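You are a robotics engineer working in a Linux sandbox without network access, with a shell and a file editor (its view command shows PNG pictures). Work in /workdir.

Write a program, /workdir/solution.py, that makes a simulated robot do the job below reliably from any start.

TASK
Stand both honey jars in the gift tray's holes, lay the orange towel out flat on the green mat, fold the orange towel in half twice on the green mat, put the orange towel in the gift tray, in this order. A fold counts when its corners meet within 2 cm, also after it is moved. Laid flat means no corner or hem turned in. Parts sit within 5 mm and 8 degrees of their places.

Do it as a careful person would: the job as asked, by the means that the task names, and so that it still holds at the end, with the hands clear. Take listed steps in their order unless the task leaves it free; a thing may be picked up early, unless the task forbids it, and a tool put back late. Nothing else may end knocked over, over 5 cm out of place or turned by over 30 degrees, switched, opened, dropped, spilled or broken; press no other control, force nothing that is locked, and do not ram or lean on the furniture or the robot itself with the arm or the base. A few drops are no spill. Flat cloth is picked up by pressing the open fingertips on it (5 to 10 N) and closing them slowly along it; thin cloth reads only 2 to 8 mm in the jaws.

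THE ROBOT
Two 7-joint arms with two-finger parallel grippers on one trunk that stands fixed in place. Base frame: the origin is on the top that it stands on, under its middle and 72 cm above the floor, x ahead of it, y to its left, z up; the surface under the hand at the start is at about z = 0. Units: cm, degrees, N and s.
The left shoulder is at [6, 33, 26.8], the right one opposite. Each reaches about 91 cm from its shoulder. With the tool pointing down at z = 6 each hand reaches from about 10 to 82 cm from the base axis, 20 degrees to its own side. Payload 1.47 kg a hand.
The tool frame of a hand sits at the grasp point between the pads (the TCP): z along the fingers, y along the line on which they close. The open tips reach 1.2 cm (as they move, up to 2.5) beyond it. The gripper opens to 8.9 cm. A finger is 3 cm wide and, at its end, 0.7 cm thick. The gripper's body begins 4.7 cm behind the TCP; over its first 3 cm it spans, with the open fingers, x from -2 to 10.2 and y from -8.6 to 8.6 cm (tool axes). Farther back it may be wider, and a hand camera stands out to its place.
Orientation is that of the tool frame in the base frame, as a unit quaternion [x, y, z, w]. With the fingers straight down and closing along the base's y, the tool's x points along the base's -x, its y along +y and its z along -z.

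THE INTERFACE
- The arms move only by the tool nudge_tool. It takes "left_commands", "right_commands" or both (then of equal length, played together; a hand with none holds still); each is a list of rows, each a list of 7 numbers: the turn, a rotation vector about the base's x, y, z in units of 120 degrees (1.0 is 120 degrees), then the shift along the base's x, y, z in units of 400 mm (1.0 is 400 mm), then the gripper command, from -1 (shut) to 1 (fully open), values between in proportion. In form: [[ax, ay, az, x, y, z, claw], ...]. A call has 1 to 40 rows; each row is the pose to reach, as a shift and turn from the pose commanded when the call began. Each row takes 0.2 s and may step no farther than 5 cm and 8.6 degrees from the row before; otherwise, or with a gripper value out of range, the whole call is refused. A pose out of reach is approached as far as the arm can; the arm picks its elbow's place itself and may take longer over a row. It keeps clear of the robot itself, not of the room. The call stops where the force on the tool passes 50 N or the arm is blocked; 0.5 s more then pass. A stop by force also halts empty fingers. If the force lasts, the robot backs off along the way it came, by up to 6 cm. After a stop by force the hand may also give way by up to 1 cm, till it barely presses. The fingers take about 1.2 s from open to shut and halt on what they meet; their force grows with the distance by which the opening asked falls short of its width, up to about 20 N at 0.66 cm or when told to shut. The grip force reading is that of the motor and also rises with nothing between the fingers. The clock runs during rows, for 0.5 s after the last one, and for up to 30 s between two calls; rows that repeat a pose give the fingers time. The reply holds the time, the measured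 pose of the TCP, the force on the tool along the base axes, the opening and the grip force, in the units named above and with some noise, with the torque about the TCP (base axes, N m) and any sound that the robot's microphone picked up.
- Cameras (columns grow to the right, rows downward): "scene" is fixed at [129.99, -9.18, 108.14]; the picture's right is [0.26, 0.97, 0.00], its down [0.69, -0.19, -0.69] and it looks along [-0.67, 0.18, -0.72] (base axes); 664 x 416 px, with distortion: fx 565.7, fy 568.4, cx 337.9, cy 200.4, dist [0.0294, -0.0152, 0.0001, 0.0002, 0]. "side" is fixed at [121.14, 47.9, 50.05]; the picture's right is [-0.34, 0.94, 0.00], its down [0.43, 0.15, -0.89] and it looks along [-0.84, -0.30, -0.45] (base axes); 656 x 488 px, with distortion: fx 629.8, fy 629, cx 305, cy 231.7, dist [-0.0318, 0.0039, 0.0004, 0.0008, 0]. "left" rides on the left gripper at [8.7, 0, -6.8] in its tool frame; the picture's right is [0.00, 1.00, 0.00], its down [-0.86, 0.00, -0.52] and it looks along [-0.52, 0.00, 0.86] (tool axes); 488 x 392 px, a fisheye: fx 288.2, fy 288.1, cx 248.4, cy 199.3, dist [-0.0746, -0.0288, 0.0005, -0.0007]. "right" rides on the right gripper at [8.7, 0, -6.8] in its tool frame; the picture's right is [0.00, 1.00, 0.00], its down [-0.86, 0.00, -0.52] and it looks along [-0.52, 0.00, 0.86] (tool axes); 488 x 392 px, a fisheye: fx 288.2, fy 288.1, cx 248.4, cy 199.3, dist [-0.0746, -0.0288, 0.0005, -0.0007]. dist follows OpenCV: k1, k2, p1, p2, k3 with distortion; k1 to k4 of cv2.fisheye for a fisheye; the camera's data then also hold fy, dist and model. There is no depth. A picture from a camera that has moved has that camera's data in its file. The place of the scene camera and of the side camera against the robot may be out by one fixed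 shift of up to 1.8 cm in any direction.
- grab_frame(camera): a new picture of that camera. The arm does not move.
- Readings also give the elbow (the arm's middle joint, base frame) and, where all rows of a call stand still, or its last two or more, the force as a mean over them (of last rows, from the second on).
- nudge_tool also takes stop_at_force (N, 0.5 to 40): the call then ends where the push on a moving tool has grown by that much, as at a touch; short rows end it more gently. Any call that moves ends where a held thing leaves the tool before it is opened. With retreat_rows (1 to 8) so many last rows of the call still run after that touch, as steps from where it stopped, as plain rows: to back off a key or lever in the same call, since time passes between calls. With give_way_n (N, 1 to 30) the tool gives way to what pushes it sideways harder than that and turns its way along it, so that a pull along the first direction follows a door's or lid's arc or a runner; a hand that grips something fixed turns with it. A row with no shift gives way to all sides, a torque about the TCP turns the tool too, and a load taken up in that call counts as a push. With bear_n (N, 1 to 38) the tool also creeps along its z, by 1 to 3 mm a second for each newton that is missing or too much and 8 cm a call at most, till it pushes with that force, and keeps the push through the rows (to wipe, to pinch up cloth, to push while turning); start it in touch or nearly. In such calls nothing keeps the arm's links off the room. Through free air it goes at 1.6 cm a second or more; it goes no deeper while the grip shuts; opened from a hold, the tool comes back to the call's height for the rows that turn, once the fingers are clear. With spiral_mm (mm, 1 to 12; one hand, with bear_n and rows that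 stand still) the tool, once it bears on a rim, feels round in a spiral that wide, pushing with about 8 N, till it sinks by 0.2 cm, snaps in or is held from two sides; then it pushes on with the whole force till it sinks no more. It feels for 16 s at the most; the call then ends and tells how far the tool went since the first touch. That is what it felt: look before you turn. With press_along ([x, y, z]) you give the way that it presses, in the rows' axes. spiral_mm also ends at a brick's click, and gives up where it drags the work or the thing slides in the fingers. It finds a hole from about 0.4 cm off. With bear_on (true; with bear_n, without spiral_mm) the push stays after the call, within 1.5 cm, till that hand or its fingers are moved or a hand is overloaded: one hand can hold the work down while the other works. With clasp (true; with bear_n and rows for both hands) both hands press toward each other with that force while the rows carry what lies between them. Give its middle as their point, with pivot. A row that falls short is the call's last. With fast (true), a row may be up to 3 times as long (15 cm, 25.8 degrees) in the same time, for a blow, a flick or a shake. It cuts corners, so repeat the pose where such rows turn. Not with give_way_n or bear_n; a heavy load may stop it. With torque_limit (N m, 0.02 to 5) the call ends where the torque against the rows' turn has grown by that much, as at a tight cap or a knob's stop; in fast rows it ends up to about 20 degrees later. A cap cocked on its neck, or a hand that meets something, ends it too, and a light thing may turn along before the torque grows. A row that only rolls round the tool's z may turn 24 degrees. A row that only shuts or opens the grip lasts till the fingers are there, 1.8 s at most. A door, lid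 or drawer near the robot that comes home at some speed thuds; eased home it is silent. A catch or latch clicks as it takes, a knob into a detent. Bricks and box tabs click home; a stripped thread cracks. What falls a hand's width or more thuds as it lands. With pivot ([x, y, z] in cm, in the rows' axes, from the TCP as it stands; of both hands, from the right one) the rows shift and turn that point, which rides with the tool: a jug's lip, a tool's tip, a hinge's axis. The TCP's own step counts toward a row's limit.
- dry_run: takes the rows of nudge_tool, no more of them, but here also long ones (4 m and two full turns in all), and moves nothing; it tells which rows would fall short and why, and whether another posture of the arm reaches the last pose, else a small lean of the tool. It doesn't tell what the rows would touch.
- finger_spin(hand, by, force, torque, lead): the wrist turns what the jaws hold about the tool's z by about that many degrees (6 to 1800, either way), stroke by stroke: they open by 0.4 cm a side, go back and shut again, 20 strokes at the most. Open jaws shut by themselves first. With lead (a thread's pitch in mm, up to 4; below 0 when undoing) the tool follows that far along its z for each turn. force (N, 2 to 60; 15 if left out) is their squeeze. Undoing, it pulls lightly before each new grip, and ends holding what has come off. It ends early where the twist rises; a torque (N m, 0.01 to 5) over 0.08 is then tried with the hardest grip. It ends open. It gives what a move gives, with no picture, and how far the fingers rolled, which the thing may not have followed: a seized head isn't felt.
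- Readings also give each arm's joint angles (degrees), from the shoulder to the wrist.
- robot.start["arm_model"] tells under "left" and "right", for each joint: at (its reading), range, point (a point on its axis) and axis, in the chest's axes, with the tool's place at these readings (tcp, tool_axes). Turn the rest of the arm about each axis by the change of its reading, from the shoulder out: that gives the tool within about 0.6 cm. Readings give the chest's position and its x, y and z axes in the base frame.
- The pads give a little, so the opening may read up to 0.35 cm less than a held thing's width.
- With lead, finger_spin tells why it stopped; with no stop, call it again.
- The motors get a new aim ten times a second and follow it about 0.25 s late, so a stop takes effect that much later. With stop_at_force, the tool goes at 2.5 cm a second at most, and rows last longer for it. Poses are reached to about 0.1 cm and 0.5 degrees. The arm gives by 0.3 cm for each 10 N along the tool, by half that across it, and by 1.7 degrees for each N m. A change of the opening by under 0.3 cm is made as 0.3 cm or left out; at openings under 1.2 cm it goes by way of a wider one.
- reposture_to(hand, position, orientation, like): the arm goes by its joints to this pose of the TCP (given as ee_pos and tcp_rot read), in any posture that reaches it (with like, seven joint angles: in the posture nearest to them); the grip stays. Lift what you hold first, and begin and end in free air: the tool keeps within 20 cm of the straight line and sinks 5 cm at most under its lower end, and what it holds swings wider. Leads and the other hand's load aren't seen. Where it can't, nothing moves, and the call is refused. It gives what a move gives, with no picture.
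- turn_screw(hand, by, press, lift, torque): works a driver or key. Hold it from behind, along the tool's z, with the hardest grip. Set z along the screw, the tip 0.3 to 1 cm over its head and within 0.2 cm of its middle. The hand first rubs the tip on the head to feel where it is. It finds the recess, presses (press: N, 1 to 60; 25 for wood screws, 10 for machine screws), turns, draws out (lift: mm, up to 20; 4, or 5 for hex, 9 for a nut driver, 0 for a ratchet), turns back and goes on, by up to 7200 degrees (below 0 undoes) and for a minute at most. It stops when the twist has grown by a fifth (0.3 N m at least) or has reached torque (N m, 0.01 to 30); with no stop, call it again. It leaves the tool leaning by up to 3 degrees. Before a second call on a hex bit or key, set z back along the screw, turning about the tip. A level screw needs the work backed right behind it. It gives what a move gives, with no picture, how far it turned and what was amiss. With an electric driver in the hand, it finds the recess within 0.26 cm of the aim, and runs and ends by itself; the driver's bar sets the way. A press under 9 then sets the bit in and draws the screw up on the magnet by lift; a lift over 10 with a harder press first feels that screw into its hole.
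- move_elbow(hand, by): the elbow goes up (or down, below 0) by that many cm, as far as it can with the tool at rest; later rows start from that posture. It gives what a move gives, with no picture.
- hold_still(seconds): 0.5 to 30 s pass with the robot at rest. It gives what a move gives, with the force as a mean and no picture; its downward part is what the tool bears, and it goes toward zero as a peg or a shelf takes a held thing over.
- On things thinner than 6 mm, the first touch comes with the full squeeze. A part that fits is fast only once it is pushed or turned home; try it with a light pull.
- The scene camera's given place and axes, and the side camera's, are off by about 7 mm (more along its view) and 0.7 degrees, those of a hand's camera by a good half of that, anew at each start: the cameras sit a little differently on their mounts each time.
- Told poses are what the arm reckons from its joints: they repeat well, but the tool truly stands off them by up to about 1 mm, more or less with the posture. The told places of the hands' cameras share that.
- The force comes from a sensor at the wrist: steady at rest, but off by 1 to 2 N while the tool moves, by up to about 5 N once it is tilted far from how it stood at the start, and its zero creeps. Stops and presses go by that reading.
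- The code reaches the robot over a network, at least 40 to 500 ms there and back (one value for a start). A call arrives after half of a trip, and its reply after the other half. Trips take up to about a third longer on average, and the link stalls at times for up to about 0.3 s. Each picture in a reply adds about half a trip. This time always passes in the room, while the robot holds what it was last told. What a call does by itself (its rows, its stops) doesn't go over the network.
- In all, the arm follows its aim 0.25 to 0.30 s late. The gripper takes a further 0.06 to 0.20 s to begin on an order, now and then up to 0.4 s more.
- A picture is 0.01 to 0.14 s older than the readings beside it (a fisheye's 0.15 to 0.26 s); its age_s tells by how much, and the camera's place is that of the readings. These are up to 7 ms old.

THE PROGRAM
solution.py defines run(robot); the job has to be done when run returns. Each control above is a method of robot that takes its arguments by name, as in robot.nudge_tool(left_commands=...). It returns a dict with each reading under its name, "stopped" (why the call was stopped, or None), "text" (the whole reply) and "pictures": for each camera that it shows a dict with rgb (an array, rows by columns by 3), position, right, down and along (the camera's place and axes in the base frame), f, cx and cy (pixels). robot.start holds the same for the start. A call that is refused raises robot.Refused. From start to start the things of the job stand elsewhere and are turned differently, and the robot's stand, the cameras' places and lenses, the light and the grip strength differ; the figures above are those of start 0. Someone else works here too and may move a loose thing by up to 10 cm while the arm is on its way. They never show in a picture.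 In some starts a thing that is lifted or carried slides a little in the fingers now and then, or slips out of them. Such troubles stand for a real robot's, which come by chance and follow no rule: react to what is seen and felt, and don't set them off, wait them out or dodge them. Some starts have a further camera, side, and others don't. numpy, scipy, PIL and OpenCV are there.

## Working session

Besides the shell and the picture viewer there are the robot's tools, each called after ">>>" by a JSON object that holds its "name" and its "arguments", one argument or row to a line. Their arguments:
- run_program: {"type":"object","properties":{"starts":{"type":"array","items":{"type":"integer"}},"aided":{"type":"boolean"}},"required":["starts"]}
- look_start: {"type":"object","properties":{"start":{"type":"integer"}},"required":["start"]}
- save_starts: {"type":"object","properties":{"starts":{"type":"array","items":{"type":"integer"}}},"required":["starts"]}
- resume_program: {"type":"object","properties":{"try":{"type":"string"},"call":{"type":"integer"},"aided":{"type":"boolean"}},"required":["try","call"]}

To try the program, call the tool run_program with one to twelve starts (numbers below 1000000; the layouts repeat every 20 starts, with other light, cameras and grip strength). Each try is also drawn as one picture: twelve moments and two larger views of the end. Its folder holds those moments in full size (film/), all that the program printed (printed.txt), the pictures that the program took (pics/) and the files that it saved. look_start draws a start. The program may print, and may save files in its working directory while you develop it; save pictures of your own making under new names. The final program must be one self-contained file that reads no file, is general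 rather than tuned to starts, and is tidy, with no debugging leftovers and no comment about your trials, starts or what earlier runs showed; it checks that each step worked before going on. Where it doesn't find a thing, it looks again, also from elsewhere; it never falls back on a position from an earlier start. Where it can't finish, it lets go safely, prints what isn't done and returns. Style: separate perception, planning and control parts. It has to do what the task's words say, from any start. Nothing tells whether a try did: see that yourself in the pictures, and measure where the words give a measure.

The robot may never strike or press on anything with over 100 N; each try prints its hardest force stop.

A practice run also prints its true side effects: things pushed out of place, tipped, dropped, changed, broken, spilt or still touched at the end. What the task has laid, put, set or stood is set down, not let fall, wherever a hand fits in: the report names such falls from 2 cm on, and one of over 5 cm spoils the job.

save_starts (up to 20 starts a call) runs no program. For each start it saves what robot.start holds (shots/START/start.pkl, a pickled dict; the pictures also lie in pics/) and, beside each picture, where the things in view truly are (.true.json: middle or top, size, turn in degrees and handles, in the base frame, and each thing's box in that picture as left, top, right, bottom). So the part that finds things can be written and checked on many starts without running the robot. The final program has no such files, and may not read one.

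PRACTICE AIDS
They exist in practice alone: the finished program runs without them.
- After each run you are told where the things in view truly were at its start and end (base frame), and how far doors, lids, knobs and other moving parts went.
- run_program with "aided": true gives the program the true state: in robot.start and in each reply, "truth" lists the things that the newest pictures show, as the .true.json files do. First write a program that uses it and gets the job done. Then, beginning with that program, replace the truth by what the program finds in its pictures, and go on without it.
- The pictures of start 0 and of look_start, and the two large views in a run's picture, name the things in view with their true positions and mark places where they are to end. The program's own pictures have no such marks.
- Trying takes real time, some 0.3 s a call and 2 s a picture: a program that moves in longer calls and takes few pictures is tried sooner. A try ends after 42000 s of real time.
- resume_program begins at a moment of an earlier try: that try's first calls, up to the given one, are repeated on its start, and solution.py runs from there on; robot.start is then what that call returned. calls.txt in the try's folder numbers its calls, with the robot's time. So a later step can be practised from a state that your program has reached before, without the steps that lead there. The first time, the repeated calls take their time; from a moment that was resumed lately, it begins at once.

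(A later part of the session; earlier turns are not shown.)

```bash
cd /workdir && cat src/c_planning.py
```

```text
# ----------------------------------------------------------------- planning

def pose(xy, z, yaw=180., lean=(0., 0.), gap=0.):
    """A hand's pose. At yaw 180 its camera is on the far side; lean is where and how far the fingers point."""
    return np.array([xy[0], xy[1], z, yaw, lean[0], lean[1], gap], float)


def changed(old, xy=None, z=None, yaw=None, lean=None, gap=None, shift=(0., 0., 0.)):
    new = old.copy()
    for part, value in ((slice(0, 2), xy), (2, z), (3, yaw), (slice(4, 6), lean), (6, gap)):
        if value is not None:
            new[part] = value
    new[:3] += shift
    return new


def raised(old, by):
    return changed(old, shift=(0., 0., by))


def orientation(p):
    lean = Rotation.from_rotvec([p[5], -p[4], 0], degrees=True)
    return lean * Rotation.from_euler('z', p[3], degrees=True) * Rotation.from_quat([0, 1, 0, 0])


def nearest_hand(xy):
    return min(HANDS, key=lambda hand: np.linalg.norm(xy - SHOULDER[hand]))


def easy_yaw(hand, xy):
    """The yaw at which the wrist is in the middle of its range."""
    return bearing(xy - SHOULDER[hand]) + 180.


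def lean_to_reach(hand, xy):
    """Close to its shoulder a hand has to point its fingers toward it."""
    inward = SHOULDER[hand] - xy
    return unit(inward) * np.interp(np.linalg.norm(inward), [11., 14., 19.5], [36., 22., 0.])


def fingertips(hand, xy, height=0., yaw=180., gap=0., lean=(0., 0.)):
    """The pose that has the fingertips at that height over xy."""
    p = pose(xy, height, yaw, lean + lean_to_reach(hand, np.asarray(xy)), gap)
    length = np.interp(gap, [4., 5., 6., 7., 8., FULL_GAP], [2.5, 2.4, 2.25, 2., 1.65, 1.2])
    p[:3] -= orientation(p).apply([0, 0, length])
    return raised(p, np.abs(orientation(p).as_matrix()[2, :2]) @ [1.2, .7])


def watching(xy, height, yaw=180., pitch=13.):
    """The pose that has the camera at that height over xy; at a pitch of 31 it looks straight down."""
    p = pose(xy, height, yaw, -pitch * heading(yaw), FULL_GAP)
    p[:3] -= orientation(p).apply(CAMERA_IN_TOOL)
    return p


def parked(hand):
    return pose(SHOULDER[hand] * [1, 1.55] + [25, 0], 28., gap=FULL_GAP)


def way_round(hand, start, goal, height, parts=5):
    """Up to the height, in an arc round the shoulder, and down to the goal."""
    def polar(p):
        out = p[:2] - SHOULDER[hand]
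        lean = complex(*p[4:6]) / complex(*heading(p[3]))
        return np.array([np.linalg.norm(out), bearing(out), max(p[2], height), p[3], lean.real, lean.imag])

    way = [changed(start, z=max(start[2], height))]
    for radius, azimuth, z, yaw, ahead, aside in np.linspace(polar(start), polar(goal), parts + 1)[1:]:
        lean = ahead * heading(yaw) + aside * heading(yaw + 90)
        way.append(pose(SHOULDER[hand] + radius * heading(azimuth), z, yaw, lean, goal[6]))
    return way + [goal]


def clearance(grip, jar):
    """The room between the gripper at that pose and a jar that stands at that place."""
    wall = [[*(jar + JAR_RADIUS * heading(angle)), z] for angle in range(0, 360, 20) for z in (4., 6., 8.1)]
    wall = orientation(grip).inv().apply(wall - grip[:3])
    boxes = (([-1.5, -4.6, 0.], [1.5, 4.6, 2.5]), ([-1.5, -6., -2.], [1.5, 6., 0.]),
             ([-2., -8.6, -4.7], [2., 8.6, -2.]), ([-2., -8.6, -12.], [12., 8.6, -4.7]))
    return min(np.linalg.norm(wall - np.clip(wall, low, high), axis=1).min() for low, high in boxes)


def jar_grips(hand, jar, hole, others):
    """Pairs of poses, for taking the jar and for setting it in the hole, that keep it upright; the best first."""
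    def choices(place, z, pitch):
        needed = lean_to_reach(hand, place)
        for off in range(-90, 91, 15):
            yaw = easy_yaw(hand, place) + off
            grip = pose(place, z, yaw, pitch * heading(yaw), JAR_GAP)
            room = min([clearance(grip, other) for other in others] + [2.])
            if room > .4 and grip[4:6] @ unit(needed) >= np.linalg.norm(needed) - 2:
                yield abs(off) / 30 - 2 * room, grip

    pairs = [(pitch / 5 + cost + more, take, put) for pitch in (0., 12., 20., 26., 32.)
             for cost, take in choices(jar, JAR_GRIP, pitch)
             for more, put in choices(hole, JAR_GRIP + TRAY_FLOOR, pitch)]
    return [pair[1:] for pair in sorted(pairs, key=lambda pair: pair[0])]


def distance_to_way(way, xy):
    points = np.concatenate([np.linspace(a[:2], b[:2], 8) for a, b in zip(way, way[1:])])
    return np.linalg.norm(points - xy, axis=1).min()


def both_hands(middle, span, height, line=-90., yaw=180., lean=(0., 0.), gap=0.):
    """Poses for both hands, span apart; line is the bearing from the left fingertips to the right ones."""
    half = heading(line) * span / 2
    return {hand: fingertips(hand, middle + side * half, height, yaw, gap, lean) for hand, side in zip(HANDS, (-1, 1))}


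def in_turn(*stations):
    """Joins poses for several hands into a way for each."""
    return {hand: [station[hand] for station in stations] for hand in stations[0]}


def tip_grip(hand, tip, inward, gap):
    """The pose for pinching a corner that lies alone."""
    at = tip + (gap / 2 + .2) * inward
    return fingertips(hand, at, 0., nearest_turn(bearing(inward) + 90., (easy_yaw(hand, at) + 180) / 2), gap)


def laying_down(start, end, span, hanging):
    """Stations that trail cloth from both hands, from start toward end.

    The way sinks at 45 degrees, but less steeply while the cloth touches down, so that its hem is drawn out.
    """
    length, along, drop = np.linalg.norm(end - start), unit(end - start), hanging + 1.2
    spare = max(length - drop, 3.)
    for part in np.linspace(0, 1, 9):
        done = min(part * drop + spare * np.interp(part, [0, .25, 1], [0, .6, 1]), length)
        yield both_hands(start + along * done, span, hanging + 2. - part * drop)


def wrists_have_room(station):
    wrists = {hand: (p[:3] - orientation(p).apply([0, 0, WRIST_TO_TOOL]))[:2] for hand, p in station.items()}
    return all(np.linalg.norm(wrist - SHOULDER[hand]) > 20. and np.linalg.norm(wrist) > 14.5
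               for hand, wrist in wrists.items())


def combing(sheet, span, brink, crease):
    """Stations that take a sheet, lifted by its middle line, to lie doubled with its crease at that place.

    The halves are turned to face the robot, hung over the table's edge and drawn back across it, which keeps
    them straight and together.
    """
    hanging, y = sheet.size[1] / 2, crease[1]

    def across(x, height, roll):
        return both_hands(np.array([x, y]), span, height, yaw=90., lean=(roll, 0.))

    roll = next((roll for roll in range(35, 0, -5) if wrists_have_room(across(crease[0], 1., roll))), 0)
    turning = np.linspace([*sheet.middle, sheet.turn], [min(brink - 8., 46.), y, -90.], 7)
    return [*(both_hands(np.array(xy), span, hanging + 1.5, line, line + 180.) for *xy, line in turning),
            *[across(brink + 3., hanging + 1.5, 45.)] * 3, across(brink + 3., .57 * hanging, 45.),
            across(brink - .77 * hanging, .57 * hanging, roll + 10.), across(crease[0], 1., roll)]


def on_inner_finger(xy, outward, roll, gap):
    """The pose that has the inner finger's edge on xy; the outer finger is raised by the roll."""
    p = pose(xy, .5, bearing(outward) + 90., roll * outward, gap)
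    p[:3] -= orientation(p).apply([0, gap / 2, 2.5])
    return p


def scooping(spine, outward):
    """Poses in which one finger holds a packet down behind its spine while the other curls the spine up."""
    return [on_inner_finger(spine - 2.5 * outward, outward, roll, gap)
            for roll, gap in ((-6., 3.8), (-8., 2.2), (15., 1.7), (25., 1.))]


def over_the_rim(compartment):
    """The low way on which a packet, held by its spine, is drawn into the compartment from its minus y side."""
    onward = compartment.axes()[1]
    return [fingertips('left', compartment.place(0., y), height, compartment.turn + 180., lean=-roll * onward)
            for y, height, roll in ((-19.6, 5, 25), (-13.6, 9, 35), (-7.6, 10, 45), (-2.6, 8, 45), (2.6, 5, 40), (5.8, 1.8, 25))]


def spreading_place(mat):
    """Where the towel is to lie flat: far out on the mat, and a little askew if it has to pass the robot's foot."""
    size = np.array([TOWEL_WIDTH, TOWEL_LENGTH])
    far, right = min(mat.corners()[:, 0].max() - 1.5, 56.5), mat.corners()[:, 1].min() + 2.
    foot = SHOULDER['left'][0] + FOOT_RADIUS
    if far - TOWEL_WIDTH > foot:
        return Rectangle(size / 2 + [far - TOWEL_WIDTH, right], 0., size)
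    return Rectangle(size / 2 + [foot - 1.3, right + 1.3], -5., size)
```

```bash
cd /workdir && cat src/d_control.py
```

```text
# ------------------------------------------------------------------ control

class Arms:
    """Moves the two hands along straight lines between poses and keeps the newest readings."""

    def __init__(self, robot):
        self.robot = robot
        self.readings = dict(robot.start)
        self.aim = {}
        for hand in HANDS:
            self.aim[hand] = pose((0, 0), 0, gap=FULL_GAP)
            self.adopt_measured(hand)

    def at(self, hand):
        return np.array(self.readings[hand + '_ee_pos'], float)

    def turned(self, hand):
        return Rotation.from_quat(self.readings[hand + '_tcp_rot'])

    def tips(self, hand):
        return self.at(hand) + self.turned(hand).apply([0, 0, 2.5])

    def span(self):
        return np.linalg.norm(self.tips('left') - self.tips('right'))

    def width(self, hand):
        return self.readings[hand + '_grip_width']

    def call(self, control, **arguments):
        try:
            reply = getattr(self.robot, control)(**arguments)
        except self.robot.Refused as refusal:
            raise Setback(f'{control} was refused: {refusal}')
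        self.readings.update(reply)
        return reply

    def adopt_measured(self, hand):
        fingers = self.turned(hand).apply([0, 0, 1])
        lean = unit(fingers[:2]) * np.degrees(np.arccos(np.clip(-fingers[2], -1, 1)))
        upright = Rotation.from_rotvec([-lean[1], lean[0], 0], degrees=True) * self.turned(hand)
        yaw = nearest_turn(bearing(upright.apply([-1, 0, 0])), self.aim[hand][3], 360.)
        self.aim[hand] = pose(self.at(hand), self.at(hand)[2], yaw, lean, self.aim[hand][6])

    def commands(self, paths):
        rows = {}
        for hand, poses in paths.items():
            back = self.turned(hand).inv()
            rows[hand + '_commands'] = [
                [*((orientation(p) * back).as_rotvec(degrees=True) / 120).tolist(),
                 *((p[:3] - self.at(hand)) / 40).tolist(),
                 float(np.clip(2 * p[6] / FULL_GAP - 1, -1, 1))] for p in poses]
        return rows

    def interpolate(self, ways, step, turn):
        """Cuts the ways, lists of poses of equal length for each hand, into rows that keep in step."""
        paths = {hand: [] for hand in ways}
        last = {hand: changed(self.aim[hand], xy=self.at(hand)[:2], z=self.at(hand)[2]) for hand in ways}
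        for stops in zip(*ways.values()):
            stops = dict(zip(ways, stops))
            legs = [stops[hand] - last[hand] for hand in ways]
            count = int(np.ceil(max(max(np.linalg.norm(d[:3]) / step, (abs(d[3]) + np.linalg.norm(d[4:6])) / turn, 1)
                                    for d in legs)))
            for hand, d in zip(ways, legs):
                paths[hand] += [last[hand] + d * k / count for k in range(1, count + 1)]
            last = stops
        return paths

    def follow(self, ways, step=4.5, turn=7., **options):
        """Moves through the ways and returns why the move was stopped, or None."""
        paths = self.interpolate(ways, step, turn)
        count = len(next(iter(paths.values())))
        for first in range(0, count, 40):
            part = {hand: poses[first:first + 40] for hand, poses in paths.items()}
            stopped = self.call('nudge_tool', **self.commands(part), **options)['stopped']
            for hand, poses in part.items():
                self.aim[hand] = poses[-1].copy()
            if stopped or 'bear_n' in options or any(self.is_off(hand) for hand in part):
                for hand in part:
                    self.adopt_measured(hand)
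                return stopped or (None if 'bear_n' in options else 'fell short')
        return None

    def is_off(self, hand):
        twist = (orientation(self.aim[hand]) * self.turned(hand).inv()).magnitude()
        return np.linalg.norm(self.aim[hand][:3] - self.at(hand)) > 1.5 or np.degrees(twist) > 3

    def can_follow(self, ways):
        return 'fall short' not in self.robot.dry_run(**self.commands(self.interpolate(ways, 60., 60.)))['text']

    def reposture(self, hand, goal):
        """Goes to the pose with the elbow straight up and the wrist in the middle of its range."""
        azimuth = bearing(goal[:2] - SHOULDER[hand])
        like = [-azimuth, -15., 0., 110., 0., 75., goal[3] - azimuth - 180.]
        self.call('reposture_to', hand=hand, position=goal[:3].tolist(),
                  orientation=orientation(goal).as_quat().tolist(), like=like)
        self.aim[hand] = changed(goal, gap=self.aim[hand][6])


class Hands(Arms):
    """What the hands can do with jars and cloth. A skill that doesn't work raises Setback."""

    def move(self, ways, **options):
        stopped = self.follow(ways, **options)
        if stopped:
            raise Setback(stopped)

    def travel(self, goals, height=16.):
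        """Takes empty hands to their goals over everything that stands on the table."""
        for _ in range(3):
            stopped = self.follow({hand: way_round(hand, self.aim[hand], goal, height) + [goal]
                                   for hand, goal in goals.items()})
            if not stopped:
                return
            for hand in goals:
                self.unwind(hand)
        raise Setback(stopped)

    def unwind(self, hand):
        """Brings an empty hand out of an awkward posture."""
        out = self.at(hand)[:2] - SHOULDER[hand]
        xy = SHOULDER[hand] + unit(out) * np.clip(np.linalg.norm(out), 28., 50.)
        self.follow({hand: [changed(raised(self.aim[hand], 6.), lean=lean_to_reach(hand, self.at(hand)[:2]))]})
        self.follow({hand: [changed(self.aim[hand], xy=xy, z=24., lean=(0., 0.))]})
        if self.at(hand)[2] > 18.:
            with suppress(Setback):
                self.reposture(hand, pose(xy, 28., easy_yaw(hand, xy)))

    def picture(self, hand, goal, **others):
        self.travel({hand: goal, **others})
        return self.snapshot(hand)

    def snapshot(self, hand):
        return self.call('grab_frame', camera=hand)['pictures'][hand]

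    def set_gap(self, hands, gap):
        self.follow({hand: [changed(self.aim[hand], gap=gap)] * 2 for hand in hands})

    def lower(self, hand, goal, force):
        """Goes to the goal unless the hand touches something first, and tells whether it did."""
        return self.follow({hand: [goal]}, step=.5, stop_at_force=force) is not None

    def let_go(self, hands, gap=4.):
        self.set_gap(hands, gap)
        up = {hand: [raised(self.aim[hand], 6.)] for hand in hands}
        if self.follow(up):
            self.follow(up)

    def take_jar(self, hand, grip):
        self.move({hand: [changed(grip, z=JAR_HEIGHT + 4.)]})
        if self.lower(hand, grip, 5.):
            raise Setback('the fingers met something beside the jar')
        self.set_gap([hand], 0.)
        if abs(self.width(hand) - 2 * JAR_RADIUS) > .5:
            raise Setback('the jar is not in the fingers')

    def seat_jar(self, hand, seated):
        """Lowers the held jar into a hole, feeling for it if the jar lands on the rim."""
        self.lower(hand, raised(seated, -.6), 4.)
        if 1. < self.at(hand)[2] - seated[2] < 2.3:
            self.follow({hand: [self.aim[hand]] * 3}, bear_n=8., spiral_mm=5., press_along=[0, 0, -1])
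        if self.at(hand)[2] > seated[2] + 1.:
            raise Setback('the jar did not go into the hole')

    def reach_down(self, poses):
        self.travel({hand: raised(p, 5.) for hand, p in poses.items()}, 12.)
        self.move({hand: [raised(p, .45)] for hand, p in poses.items()}, step=2.)

    def rise(self, hands, by=6.):
        self.move({hand: [raised(self.aim[hand], by)] for hand in hands}, step=by / 3)

    def pinch(self, grips, force=7.):
        self.reach_down(grips)
        self.gather(grips, 1.3, force)

    def gather(self, hands, gathered, force):
        """Presses the open fingertips on the cloth, gathers a ridge between them, shuts on it and lifts it a little."""
        self.follow({hand: [changed(self.aim[hand], gap=gap) for gap in np.linspace(self.aim[hand][6], gathered, 7)]
                     for hand in hands}, bear_n=force)
        self.set_gap(hands, 0.)
        self.rise(hands, 2.)
        self.check_held(hands)

    def scoop(self, hand, poses):
        self.reach_down({hand: poses[0]})
        for p in poses:
            self.follow({hand: list(np.linspace(self.aim[hand], p, 3))}, turn=4., bear_n=4., press_along=[0, 0, -1])
        self.follow({hand: [changed(raised(self.aim[hand], .2), gap=0.)] * 2})
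        self.rise([hand], 1.)
        self.check_held([hand])

    def pin(self, hand):
        """Holds the cloth under the fingertips down till that hand is moved again."""
        self.follow({hand: [self.aim[hand]] * 2}, bear_n=8., bear_on=True, press_along=[0, 0, -1])

    def stroke(self, ways, force=4.):
        """Bears on the cloth under the fingertips, takes it along the ways and lifts off."""
        self.follow({hand: [self.aim[hand]] + [raised(p, .3) for p in way] for hand, way in ways.items()},
                    step=.8, turn=5., bear_n=force, press_along=[0, 0, -1])
        self.rise(ways)

    def holds(self, hand):
        return self.aim[hand][6] < .5 and self.width(hand) >= ONE_LAYER

    def check_held(self, hands):
        if not all(self.holds(hand) for hand in hands):
            raise Setback('the fingers are empty')

    def put_back(self, hands):
        """Lowers the hands till they or what they hold touch down, and lets go."""
        self.follow({hand: [changed(self.aim[hand], z=3.1)] for hand in hands}, step=1., stop_at_force=4.)
        self.let_go(hands, max(4., *(self.width(hand) + 1.5 for hand in hands)))

    def carry(self, ways, step=3.):
        self.move(ways, step=step)
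        self.check_held(ways)

    def stretch(self, middle, height, widest):
        """Draws the hands apart till the cloth between them is taut, and returns their distance."""
        if not self.follow(in_turn(both_hands(middle, widest, height)), step=.5, stop_at_force=2.5):
            raise Setback('the towel did not come taut')
        self.check_held(HANDS)
        return self.span() - .5
```

```bash
cd /workdir && cat src/e_job.py
```

```text
# ------------------------------------------------------------------ the job

class Job:
    def __init__(self, robot):
        self.hands = Hands(robot)
        self.mounts = {hand: np.zeros(6) for hand in HANDS}
        self.mat = self.brink = self.tray = None

    # Looking

    def look(self, hand, goal, **others):
        return View(self.hands.picture(hand, goal, **others), self.mounts[hand])

    def search(self, what, lookouts, find):
        """Looks from one place after another till find makes the thing out."""
        for xy, height in lookouts:
            hand = nearest_hand(np.array(xy))
            other = HANDS[hand == 'left']
            found = find(self.look(hand, watching(xy, height), **{other: parked(other)}))
            if found is not None:
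                return found
        raise Setback(f'{what} is nowhere to be seen')

    def survey(self):
        """Finds the mat, and by its straight sides how the hand cameras truly sit."""
        self.hands.reposture('right', pose((35, -30), 30))
        self.hands.reposture('left', pose((38, 22), 32))
        mat = self.search('the mat', [((40, 12), 46), ((40, -20), 46), ((40, 40), 46)], rough_mat)
        over = np.array([max(mat.middle[0], 32.), mat.middle[1]])
        pictures = [('left', self.hands.picture('left', watching(over, height, yaw, 31.), right=parked('right')))
                    for height, yaw in ((44, 100), (46, 180), (38, 260))]
        mat = Rectangle.around(np.concatenate([mat_points(View(picture)) for _, picture in pictures]))
        pictures += [('right', self.hands.picture('right', watching(over - [0, 8], 42, yaw, 25.), left=parked('left')))
                     for yaw in (200, 265)]
        self.mat, self.mounts = fit_mat(pictures, mat)
        self.brink = find_brink(View(pictures[0][1], self.mounts['left']), self.mat)

    def beside_mat(self, x, y):
        return np.array([max(self.mat.middle[0] + x, 30.), self.mat.middle[1] + y])

    def locate_tray(self):
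        lookouts = [(self.beside_mat(x, y), 44) for x, y in ((4, 37), (12, 30), (-4, 42), (4, -37))]
        self.tray = self.search('the tray', lookouts, find_tray)

    def loose_jars(self):
        def find(view):
            holes = np.array([[*self.tray.place(*hole), z] for hole in HOLES for z in (HOLE_RIM, JAR_HEIGHT)])
            holes = view.on_level(view.pixels(holes), JAR_HEIGHT)
            return [lid for lid in find_lids(view, view.origin[:2], 32.)
                    if np.linalg.norm(holes - lid, axis=1).min() > 3. and clear_of_robot(lid) > 0] or None

        lookouts = [(self.beside_mat(x, y), 40) for x, y in ((2, 14), (12, 5), (-8, 5), (0, -15), (0, 40))]
        return self.search('a jar', lookouts, find)

    def silhouette(self, xy, height=46., hand='left', z=.3, **others):
        return towel_on_mat(self.look(hand, watching(xy, height), **others), self.mat, self.brink, z)

    def measure(self, expected, z=.3):
        """Looks at the towel where it should lie as that rectangle; returns its silhouette and true rectangle."""
        cloth = self.silhouette(expected.middle, min(max(expected.size) + 6., 46.), z=z, right=parked('right'))
        return cloth, cloth.rectangle(expected.size)

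    def locate_heap(self):
        lookouts = [(self.beside_mat(x, y), 44) for x, y in ((5, -22), (5, 5), (15, -35), (-5, -40))]
        return self.search('the towel', lookouts, lambda view: find_heap(view, self.mat, self.tray))

    # The jars

    def stand_jars(self):
        self.locate_tray()
        hand = nearest_hand(self.tray.middle)
        holes = sorted(HOLES, key=lambda hole: np.linalg.norm(self.tray.place(*hole) - SHOULDER[hand]))
        if np.linalg.norm(lean_to_reach(hand, self.tray.place(*holes[0]))) < 5:
            holes.reverse()
        for count, hole in enumerate(holes):
            self.fill_hole(hand, hole, holes[:count])

    def fill_hole(self, hand, hole, filled):
        for _ in range(6):
            place = self.tray.place(*hole)
            view = self.look(hand, fingertips(hand, place, 17., easy_yaw(hand, place), FULL_GAP))
            if any(np.linalg.norm(lid - place) < 1. for lid in find_lids(view, place, 5., JAR_HEIGHT + TRAY_FLOOR)):
                return
            try:
                place = find_hole(view, place)
                if place is None:
                    raise Setback('the hole is not where it was')
                self.move_jar(hand, place, [self.tray.place(*other) for other in filled])
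            except Setback:
                self.free_hands()
                self.locate_tray()
        raise Setback('a jar does not stand in its hole')

    def move_jar(self, hand, hole, seated):
        jars = sorted(self.loose_jars(), key=lambda jar: np.linalg.norm(jar - hole))
        others = jars[1:] + seated
        for take, put in jar_grips(hand, jars[0], hole, others)[:12]:
            if self.hands.can_follow({hand: way_round(hand, self.hands.aim[hand], take, 16.)
                                      + way_round(hand, take, put, 16.)}):
                break
        else:
            raise Setback('the jar is out of reach')
        view = self.look(hand, changed(take, z=19., gap=FULL_GAP))
        lids = [lid for lid in find_lids(view, jars[0], 6.) if np.linalg.norm(lid - jars[0]) < 2.]
        if not lids:
            raise Setback('the jar is not where it was')
        take = changed(take, xy=lids[0])
        self.hands.take_jar(hand, take)
        take, put = changed(take, gap=0.), changed(put, gap=0.)
        way = way_round(hand, take, raised(put, 5.), JAR_GRIP + TRAY_RIM + 3.4)
        if any(distance_to_way(way, other) < 8.2 for other in others):
            way = way_round(hand, take, raised(put, 5.), JAR_GRIP + JAR_HEIGHT + 3.)
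        self.hands.carry({hand: way})
        try:
            self.hands.seat_jar(hand, put)
        except Setback:
            self.hands.carry({hand: way_round(hand, self.hands.aim[hand], raised(take, 3.), 18.)})
            raise
        self.hands.let_go([hand], JAR_GAP - .3)

    # Spreading the towel

    def insist(self, hands, pinch):
        """Calls pinch, with the number of the try, till it doesn't fail."""
        for count in range(2):
            try:
                return pinch(count)
            except Setback:
                self.hands.put_back([hand for hand in hands if self.hands.at(hand)[2] < 8.] or hands)
        return pinch(2)

    def take_tip(self, hand, over, direction, **others):
        """Pinches the corner that sticks out farthest in that direction."""
        def pinch(count):
            tip = self.silhouette(over, 36., hand, **others).tip(direction)
            self.hands.pinch({hand: tip_grip(hand, *tip, 4.2 + count)})

        self.insist([hand], pinch)

    def lane(self):
        """The x along which the towel is trailed, well away from the table's edge."""
        return min(self.brink - 19., 36.)

    def trail(self, hand):
        """Trails the towel, held anywhere, over the mat; the left hand takes the corner that comes last."""
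        x, y = self.lane(), self.mat.middle[1]
        side, first, clear = (1, y + 22., 42.) if hand == 'left' else (-1, y - 33., 24.)
        top = pose((x, first), 42.)
        self.hands.carry({hand: [changed(self.hands.aim[hand], z=clear), top, top, top, pose((x, first - 2 * side), 39.),
                                 pose((x, first - 42 * side), 21.), pose((x, first - 49 * side), 4.)]})
        self.hands.let_go([hand], 6.)
        self.take_tip('left', (max(x, 31.), y + 5. * side - 5.), heading(90 * side), right=parked('right'))

    def take_heap(self, hand, heap):
        """Pinches the towel anywhere."""
        grip, other = fingertips(hand, heap, .3, 180., 7.), HANDS[hand == 'left']
        self.hands.travel({other: parked(other), hand: raised(grip, 7.)})
        self.hands.lower(hand, grip, 4.)
        self.hands.gather([hand], 2., 5.)

    def take_corner(self):
        """Gets a corner of the towel into the left hand."""
        if not any(map(self.hands.holds, HANDS)):
            heap = self.locate_heap()
            if self.mat.outside(heap) < -6.:
                self.take_tip('left', (max(heap[0], 32.), heap[1]), heading(-55.), right=parked('right'))
            else:
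                self.take_heap('left' if heap[1] > self.mat.middle[1] else 'right', heap)
        if self.hands.holds('right'):
            self.trail('right')

    def take_diagonal(self, middle):
        """From one corner in the left hand to opposite corners in both; returns their distance."""
        hands, x = self.hands, self.lane() - 1.
        top, over = fingertips('left', (x, -2.), 53., lean=25. * heading(-50)), (max(x + 1., 31.), 8.)
        for _ in range(4):
            hands.carry({'left': [changed(hands.aim['left'], z=max(hands.aim['left'][2], 24.)), top, top, top,
                                  raised(top, -2.), pose((x + 1., 32), 37.), pose((x + 1., 37), 29.)]})
            tail = None
            with suppress(Setback):
                tail = self.silhouette(over, 36., 'right').tip(heading(-90))[0]
            if tail is None or tail[1] > 18.:
                hands.travel({'right': parked('right')})
                self.trail('left')
                continue
            self.take_tip('right', over, heading(-90))
            hands.carry(in_turn(both_hands(middle, 30., 30.)))
            span = hands.stretch(middle, 30., 55.)
            if span > TOWEL_LENGTH - 2.:
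                return span
            self.keep_towel_in('right')
            self.trail('right')
        raise Setback('the hands do not get opposite corners')

    def take_long_hem(self):
        """From any heap to both hands holding the ends of a long hem; returns their distance."""
        hands, near = self.hands, min(self.brink - 25., 25.)
        y = self.mat.middle[1] + near - 29.
        start, end = np.array([min(self.brink - 4., 53.), y]), np.array([near, y])
        self.take_corner()
        span = self.take_diagonal(start)
        self.lay(start, end, span, 25.)
        hands.carry(in_turn(*[both_hands(end, span - 3., 7.)] * 2))
        view = View(hands.snapshot('right'), self.mounts['right'])
        hand, side = ('left', 1) if stripe_bearing(view, end + [3.5, 14. - span / 2]) > 0 else ('right', -1)
        hands.carry(in_turn(both_hands(end, span, .8)))
        hands.let_go([hand])
        self.take_tip(hand, (min(start[0] - 7., 44.), y + 8. * side), heading(25 * side))

        middle = np.array([30., self.mat.middle[1] - 1.])
        hands.carry(in_turn(both_hands(middle, 26., 34.)))
        span = hands.stretch(middle, 34., 45.)
        if span < TOWEL_WIDTH - 1.:
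            raise Setback('the hands do not hold a long hem')
        return span

    def lay(self, start, end, span, hanging):
        first, *stations = laying_down(start, end, span, hanging)
        self.hands.carry(in_turn(first, first))
        self.hands.carry(in_turn(*stations), step=2.5)

    def spread(self):
        """Lays the towel flat and returns its rectangle.

        The held hem is let go just beyond the table's edge, where its creases fall open, and then drawn back.
        One hand or the other has the towel all that time.
        """
        place, hands = spreading_place(self.mat), self.hands
        end = np.array([self.brink + 3., max(place.middle[1], self.mat.middle[1] - 2.)])
        span = self.take_long_hem()
        self.lay(np.array([max(end[0] - TOWEL_WIDTH - 9., 19.), end[1]]), end, span, TOWEL_WIDTH - 1.)
        hands.let_go(['left'])
        cloth = self.silhouette((self.brink - 16., end[1] + 3.), 42.)
        seen = cloth.rectangle(place.size)
        if abs(seen.size[1] - TOWEL_LENGTH) > 6. or cloth.outline[:, 0].min() > self.brink - 17.:
            raise Setback('the towel did not open out')

        sheet = replace(seen, middle=seen.place((TOWEL_WIDTH - seen.size[0]) / 2, 0.), size=place.size)
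        spots = {'left': (-11., 8.), 'right': (-10.5, -16.)} if place.turn else {'left': (-12.5, 16.), 'right': (-12.5, -16.)}
        hands.reach_down({'left': fingertips('left', sheet.place(*spots['left']))})
        hands.pin('left')
        hands.let_go(['right'])
        hands.reach_down({'right': fingertips('right', sheet.place(*spots['right']))})
        hands.stroke({hand: [fingertips(hand, place.place(*spot))] for hand, spot in spots.items()})
        return self.smooth_corners(place)

    def smooth_corners(self, sheet):
        """Strokes out the corners that are bent or turned in, and returns the flat towel's rectangle."""
        for tolerance in (.55, .8, None):
            cloth, sheet = self.measure(replace(sheet, size=np.array([TOWEL_WIDTH, TOWEL_LENGTH])))
            bent = [corner for corner in sheet.corners()
                    if tolerance and cloth.missing(corner) > tolerance and clear_of_robot(corner) > 6.]
            if not bent or cloth.flaw(sheet) > 7. or sheet.size[1] < TOWEL_LENGTH - 2.5:
                break
            for corner in bent:
                self.smooth_corner(sheet, corner)
        if cloth.flaw(sheet) > 1. or np.abs(sheet.size - [TOWEL_WIDTH, TOWEL_LENGTH]).max() > .9:
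            raise Setback('the towel does not lie flat')
        return sheet

    def smooth_corner(self, sheet, corner):
        """One hand holds the long hem down while the other strokes along it and out over the corner."""
        end, side = np.sign(sheet.local(corner))
        hand, other = HANDS[::int(side)]

        def on_hem(which, inside):
            return fingertips(which, corner - np.array([1.4 * end, inside * side]) @ sheet.axes(), 0., 180. + sheet.turn)

        self.hands.reach_down({hand: on_hem(hand, 9.), other: on_hem(other, 31.)})
        self.hands.pin(other)
        self.hands.stroke({hand: [on_hem(hand, -1.5)]}, 3.)
        self.hands.rise([other])

    # Folding

    def lift_middle(self, sheet, doubled):
        """Pinches both ends of the sheet's middle line; tells whether all layers come up, and evenly."""
        hands, (gap, force) = self.hands, (5., 11.) if doubled else (4., 7.)
        try:
            hands.pinch(both_hands(sheet.middle, sheet.size[0] - 2.8, 0., sheet.turn, 180. + sheet.turn, gap=gap), force)
            hands.rise(HANDS, 3.)
            even = not doubled or is_even(
                [towel_on_mat(View(hands.snapshot(hand), self.mounts[hand]), self.mat, self.brink).sides(sheet, end)
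                 for hand, end in zip(HANDS, (-1, 1))], sheet)
        except Setback:
            return False
        return even and all(1.5 * ONE_LAYER < hands.width(hand) < .8 for hand in HANDS)

    def smooth_middle(self, sheet):
        """Draws a ridge along the sheet's middle line flat again, and returns the sheet's new rectangle."""
        for x in (sheet.size[0] / 2 - 3., max(3. - sheet.size[0] / 2, 22. - sheet.middle[0])):
            start, end = (both_hands(sheet.place(x, 0.), span, 0., sheet.turn - 90., sheet.turn + 180., gap=1.5) for span in (20., 27.))
            self.hands.reach_down(start)
            self.hands.stroke(in_turn(end), 3.)
        cloth, smoothed = self.measure(sheet)
        if cloth.flaw(smoothed) > 1.4 or np.abs(smoothed.size - sheet.size).max() > 1.2:
            raise Setback('the towel is out of shape')
        return smoothed

    def fold(self, sheet, doubled):
        """Folds the sheet in half along its own x and returns the new rectangle, whose crease faces the robot."""
        hands, size = self.hands, np.array([sheet.size[1] / 2, sheet.size[0]])
        for _ in range(5):
            if self.lift_middle(sheet, doubled):
                break
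            hands.put_back(HANDS)
            sheet = self.smooth_middle(sheet)
        else:
            raise Setback('the towel does not come up evenly')
        crease = np.array([min(self.brink - 4., 56.) - size[0], max(self.mat.corners()[:, 1].min() + size[1] / 2 + 1.5, 0.)])
        hands.carry(in_turn(*combing(sheet, hands.span(), self.brink, crease)), step=2.2)
        hands.set_gap(HANDS, 3.)
        hands.move({hand: [changed(hands.aim[hand], shift=(-3., 0., 0.), lean=hands.aim[hand][4:6] - [7., 0.])] for hand in HANDS}, step=1.5)
        hands.rise(HANDS)
        cloth, folded = self.measure(Rectangle(crease + [size[0] / 2, 0.], 0., size), z=.6)
        if not is_neat(cloth, folded, size):
            raise Setback('the corners of the fold do not meet')
        return folded

    # Packing

    def pack(self, packet):
        """Turns the packet's spine to the tray, takes it by the spine and draws it in."""
        hands = self.hands
        self.locate_tray()
        compartment = Rectangle(self.tray.place(*COMPARTMENT), nearest_turn(self.tray.turn, 0.), COMPARTMENT_SIZE)
        ready = Rectangle(compartment.place(0., -33.), compartment.turn, PACKET_SIZE)
        self.slide_packet(replace(packet, turn=packet.turn + 90.), ready, .3)

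        def take_spine(_):
            packet = self.measure(ready, z=.6)[1]
            hands.scoop('left', scooping(packet.place(0., packet.size[1] / 2), heading(packet.turn + 90.)))

        self.insist(['left'], take_spine)
        hands.carry({'left': over_the_rim(compartment)}, step=2.)
        hands.let_go(['left'], 3.)
        for _ in range(3):
            cloth = towel_in_tray(self.look('left', watching(compartment.middle, 29.)), compartment)
            packet = cloth.rectangle(PACKET_SIZE)
            if not is_neat(cloth, packet, PACKET_SIZE):
                self.take_heap('left', packet.middle)
                raise Setback('the folds came apart in the tray')
            if np.linalg.norm(packet.middle - compartment.middle) < .35 and abs(packet.turn - compartment.turn) < 4.:
                break
            self.slide_packet(packet, compartment, TRAY_FLOOR + .3)

    def slide_packet(self, start, goal, height):
        """Moves the packet with the open fingers on its middle; they close along the rectangles' own x."""
        first, last = (fingertips('left', place.middle, height, place.turn + 90., 7.8) for place in (start, goal))
        self.hands.reach_down({'left': first})
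        self.hands.stroke({'left': [last]})

    # After a setback

    def bring_down(self, holding):
        """Takes the held towel over the mat and lowers it till it lies there."""
        hands = self.hands
        shift = [self.lane(), self.mat.middle[1] - 6.] - np.mean([hands.tips(hand)[:2] for hand in holding], axis=0)
        hands.follow({hand: [raised(hands.aim[hand], max(16. - hands.at(hand)[2], 0.))]
                      + [fingertips(hand, hands.tips(hand)[:2] + shift, z, hands.aim[hand][3])
                         for z in (max(hands.tips(hand)[2], 14.), 6.)] for hand in holding}, step=3.)

    def keep_towel_in(self, hand):
        """Leaves the towel in that hand, or else in the other, and takes the free hand out of the way."""
        hands = self.hands
        if all(map(hands.holds, HANDS)):
            self.bring_down(HANDS)
        free = [HANDS[hand == 'left']] if hands.holds(hand) else [each for each in HANDS if not hands.holds(each)]
        hands.let_go(free, 6.)
        hands.travel({each: parked(each) for each in free})

    def free_hands(self):
        """Sets down whatever the hands hold and lifts them clear."""
        hands = self.hands
        hands.call('hold_still', seconds=1.)
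        holding = [hand for hand in HANDS if hands.holds(hand)]
        if holding and max(map(hands.width, holding)) < 3.:
            self.bring_down(holding)
        if holding:
            hands.put_back(holding)
        for hand in HANDS:
            if hands.at(hand)[2] < 16.:
                hands.let_go([hand], max(hands.width(hand), JAR_GAP))

    def fold_and_pack(self):
        self.pack(self.fold(self.fold(self.spread(), doubled=False), doubled=True))


def run(robot):
    job = Job(robot)
    job.survey()
    job.stand_jars()
    for _ in range(6):
        try:
            job.fold_and_pack()
            break
        except Setback:
            job.keep_towel_in('left')
    job.free_hands()
    job.hands.travel({hand: parked(hand) for hand in HANDS})
```

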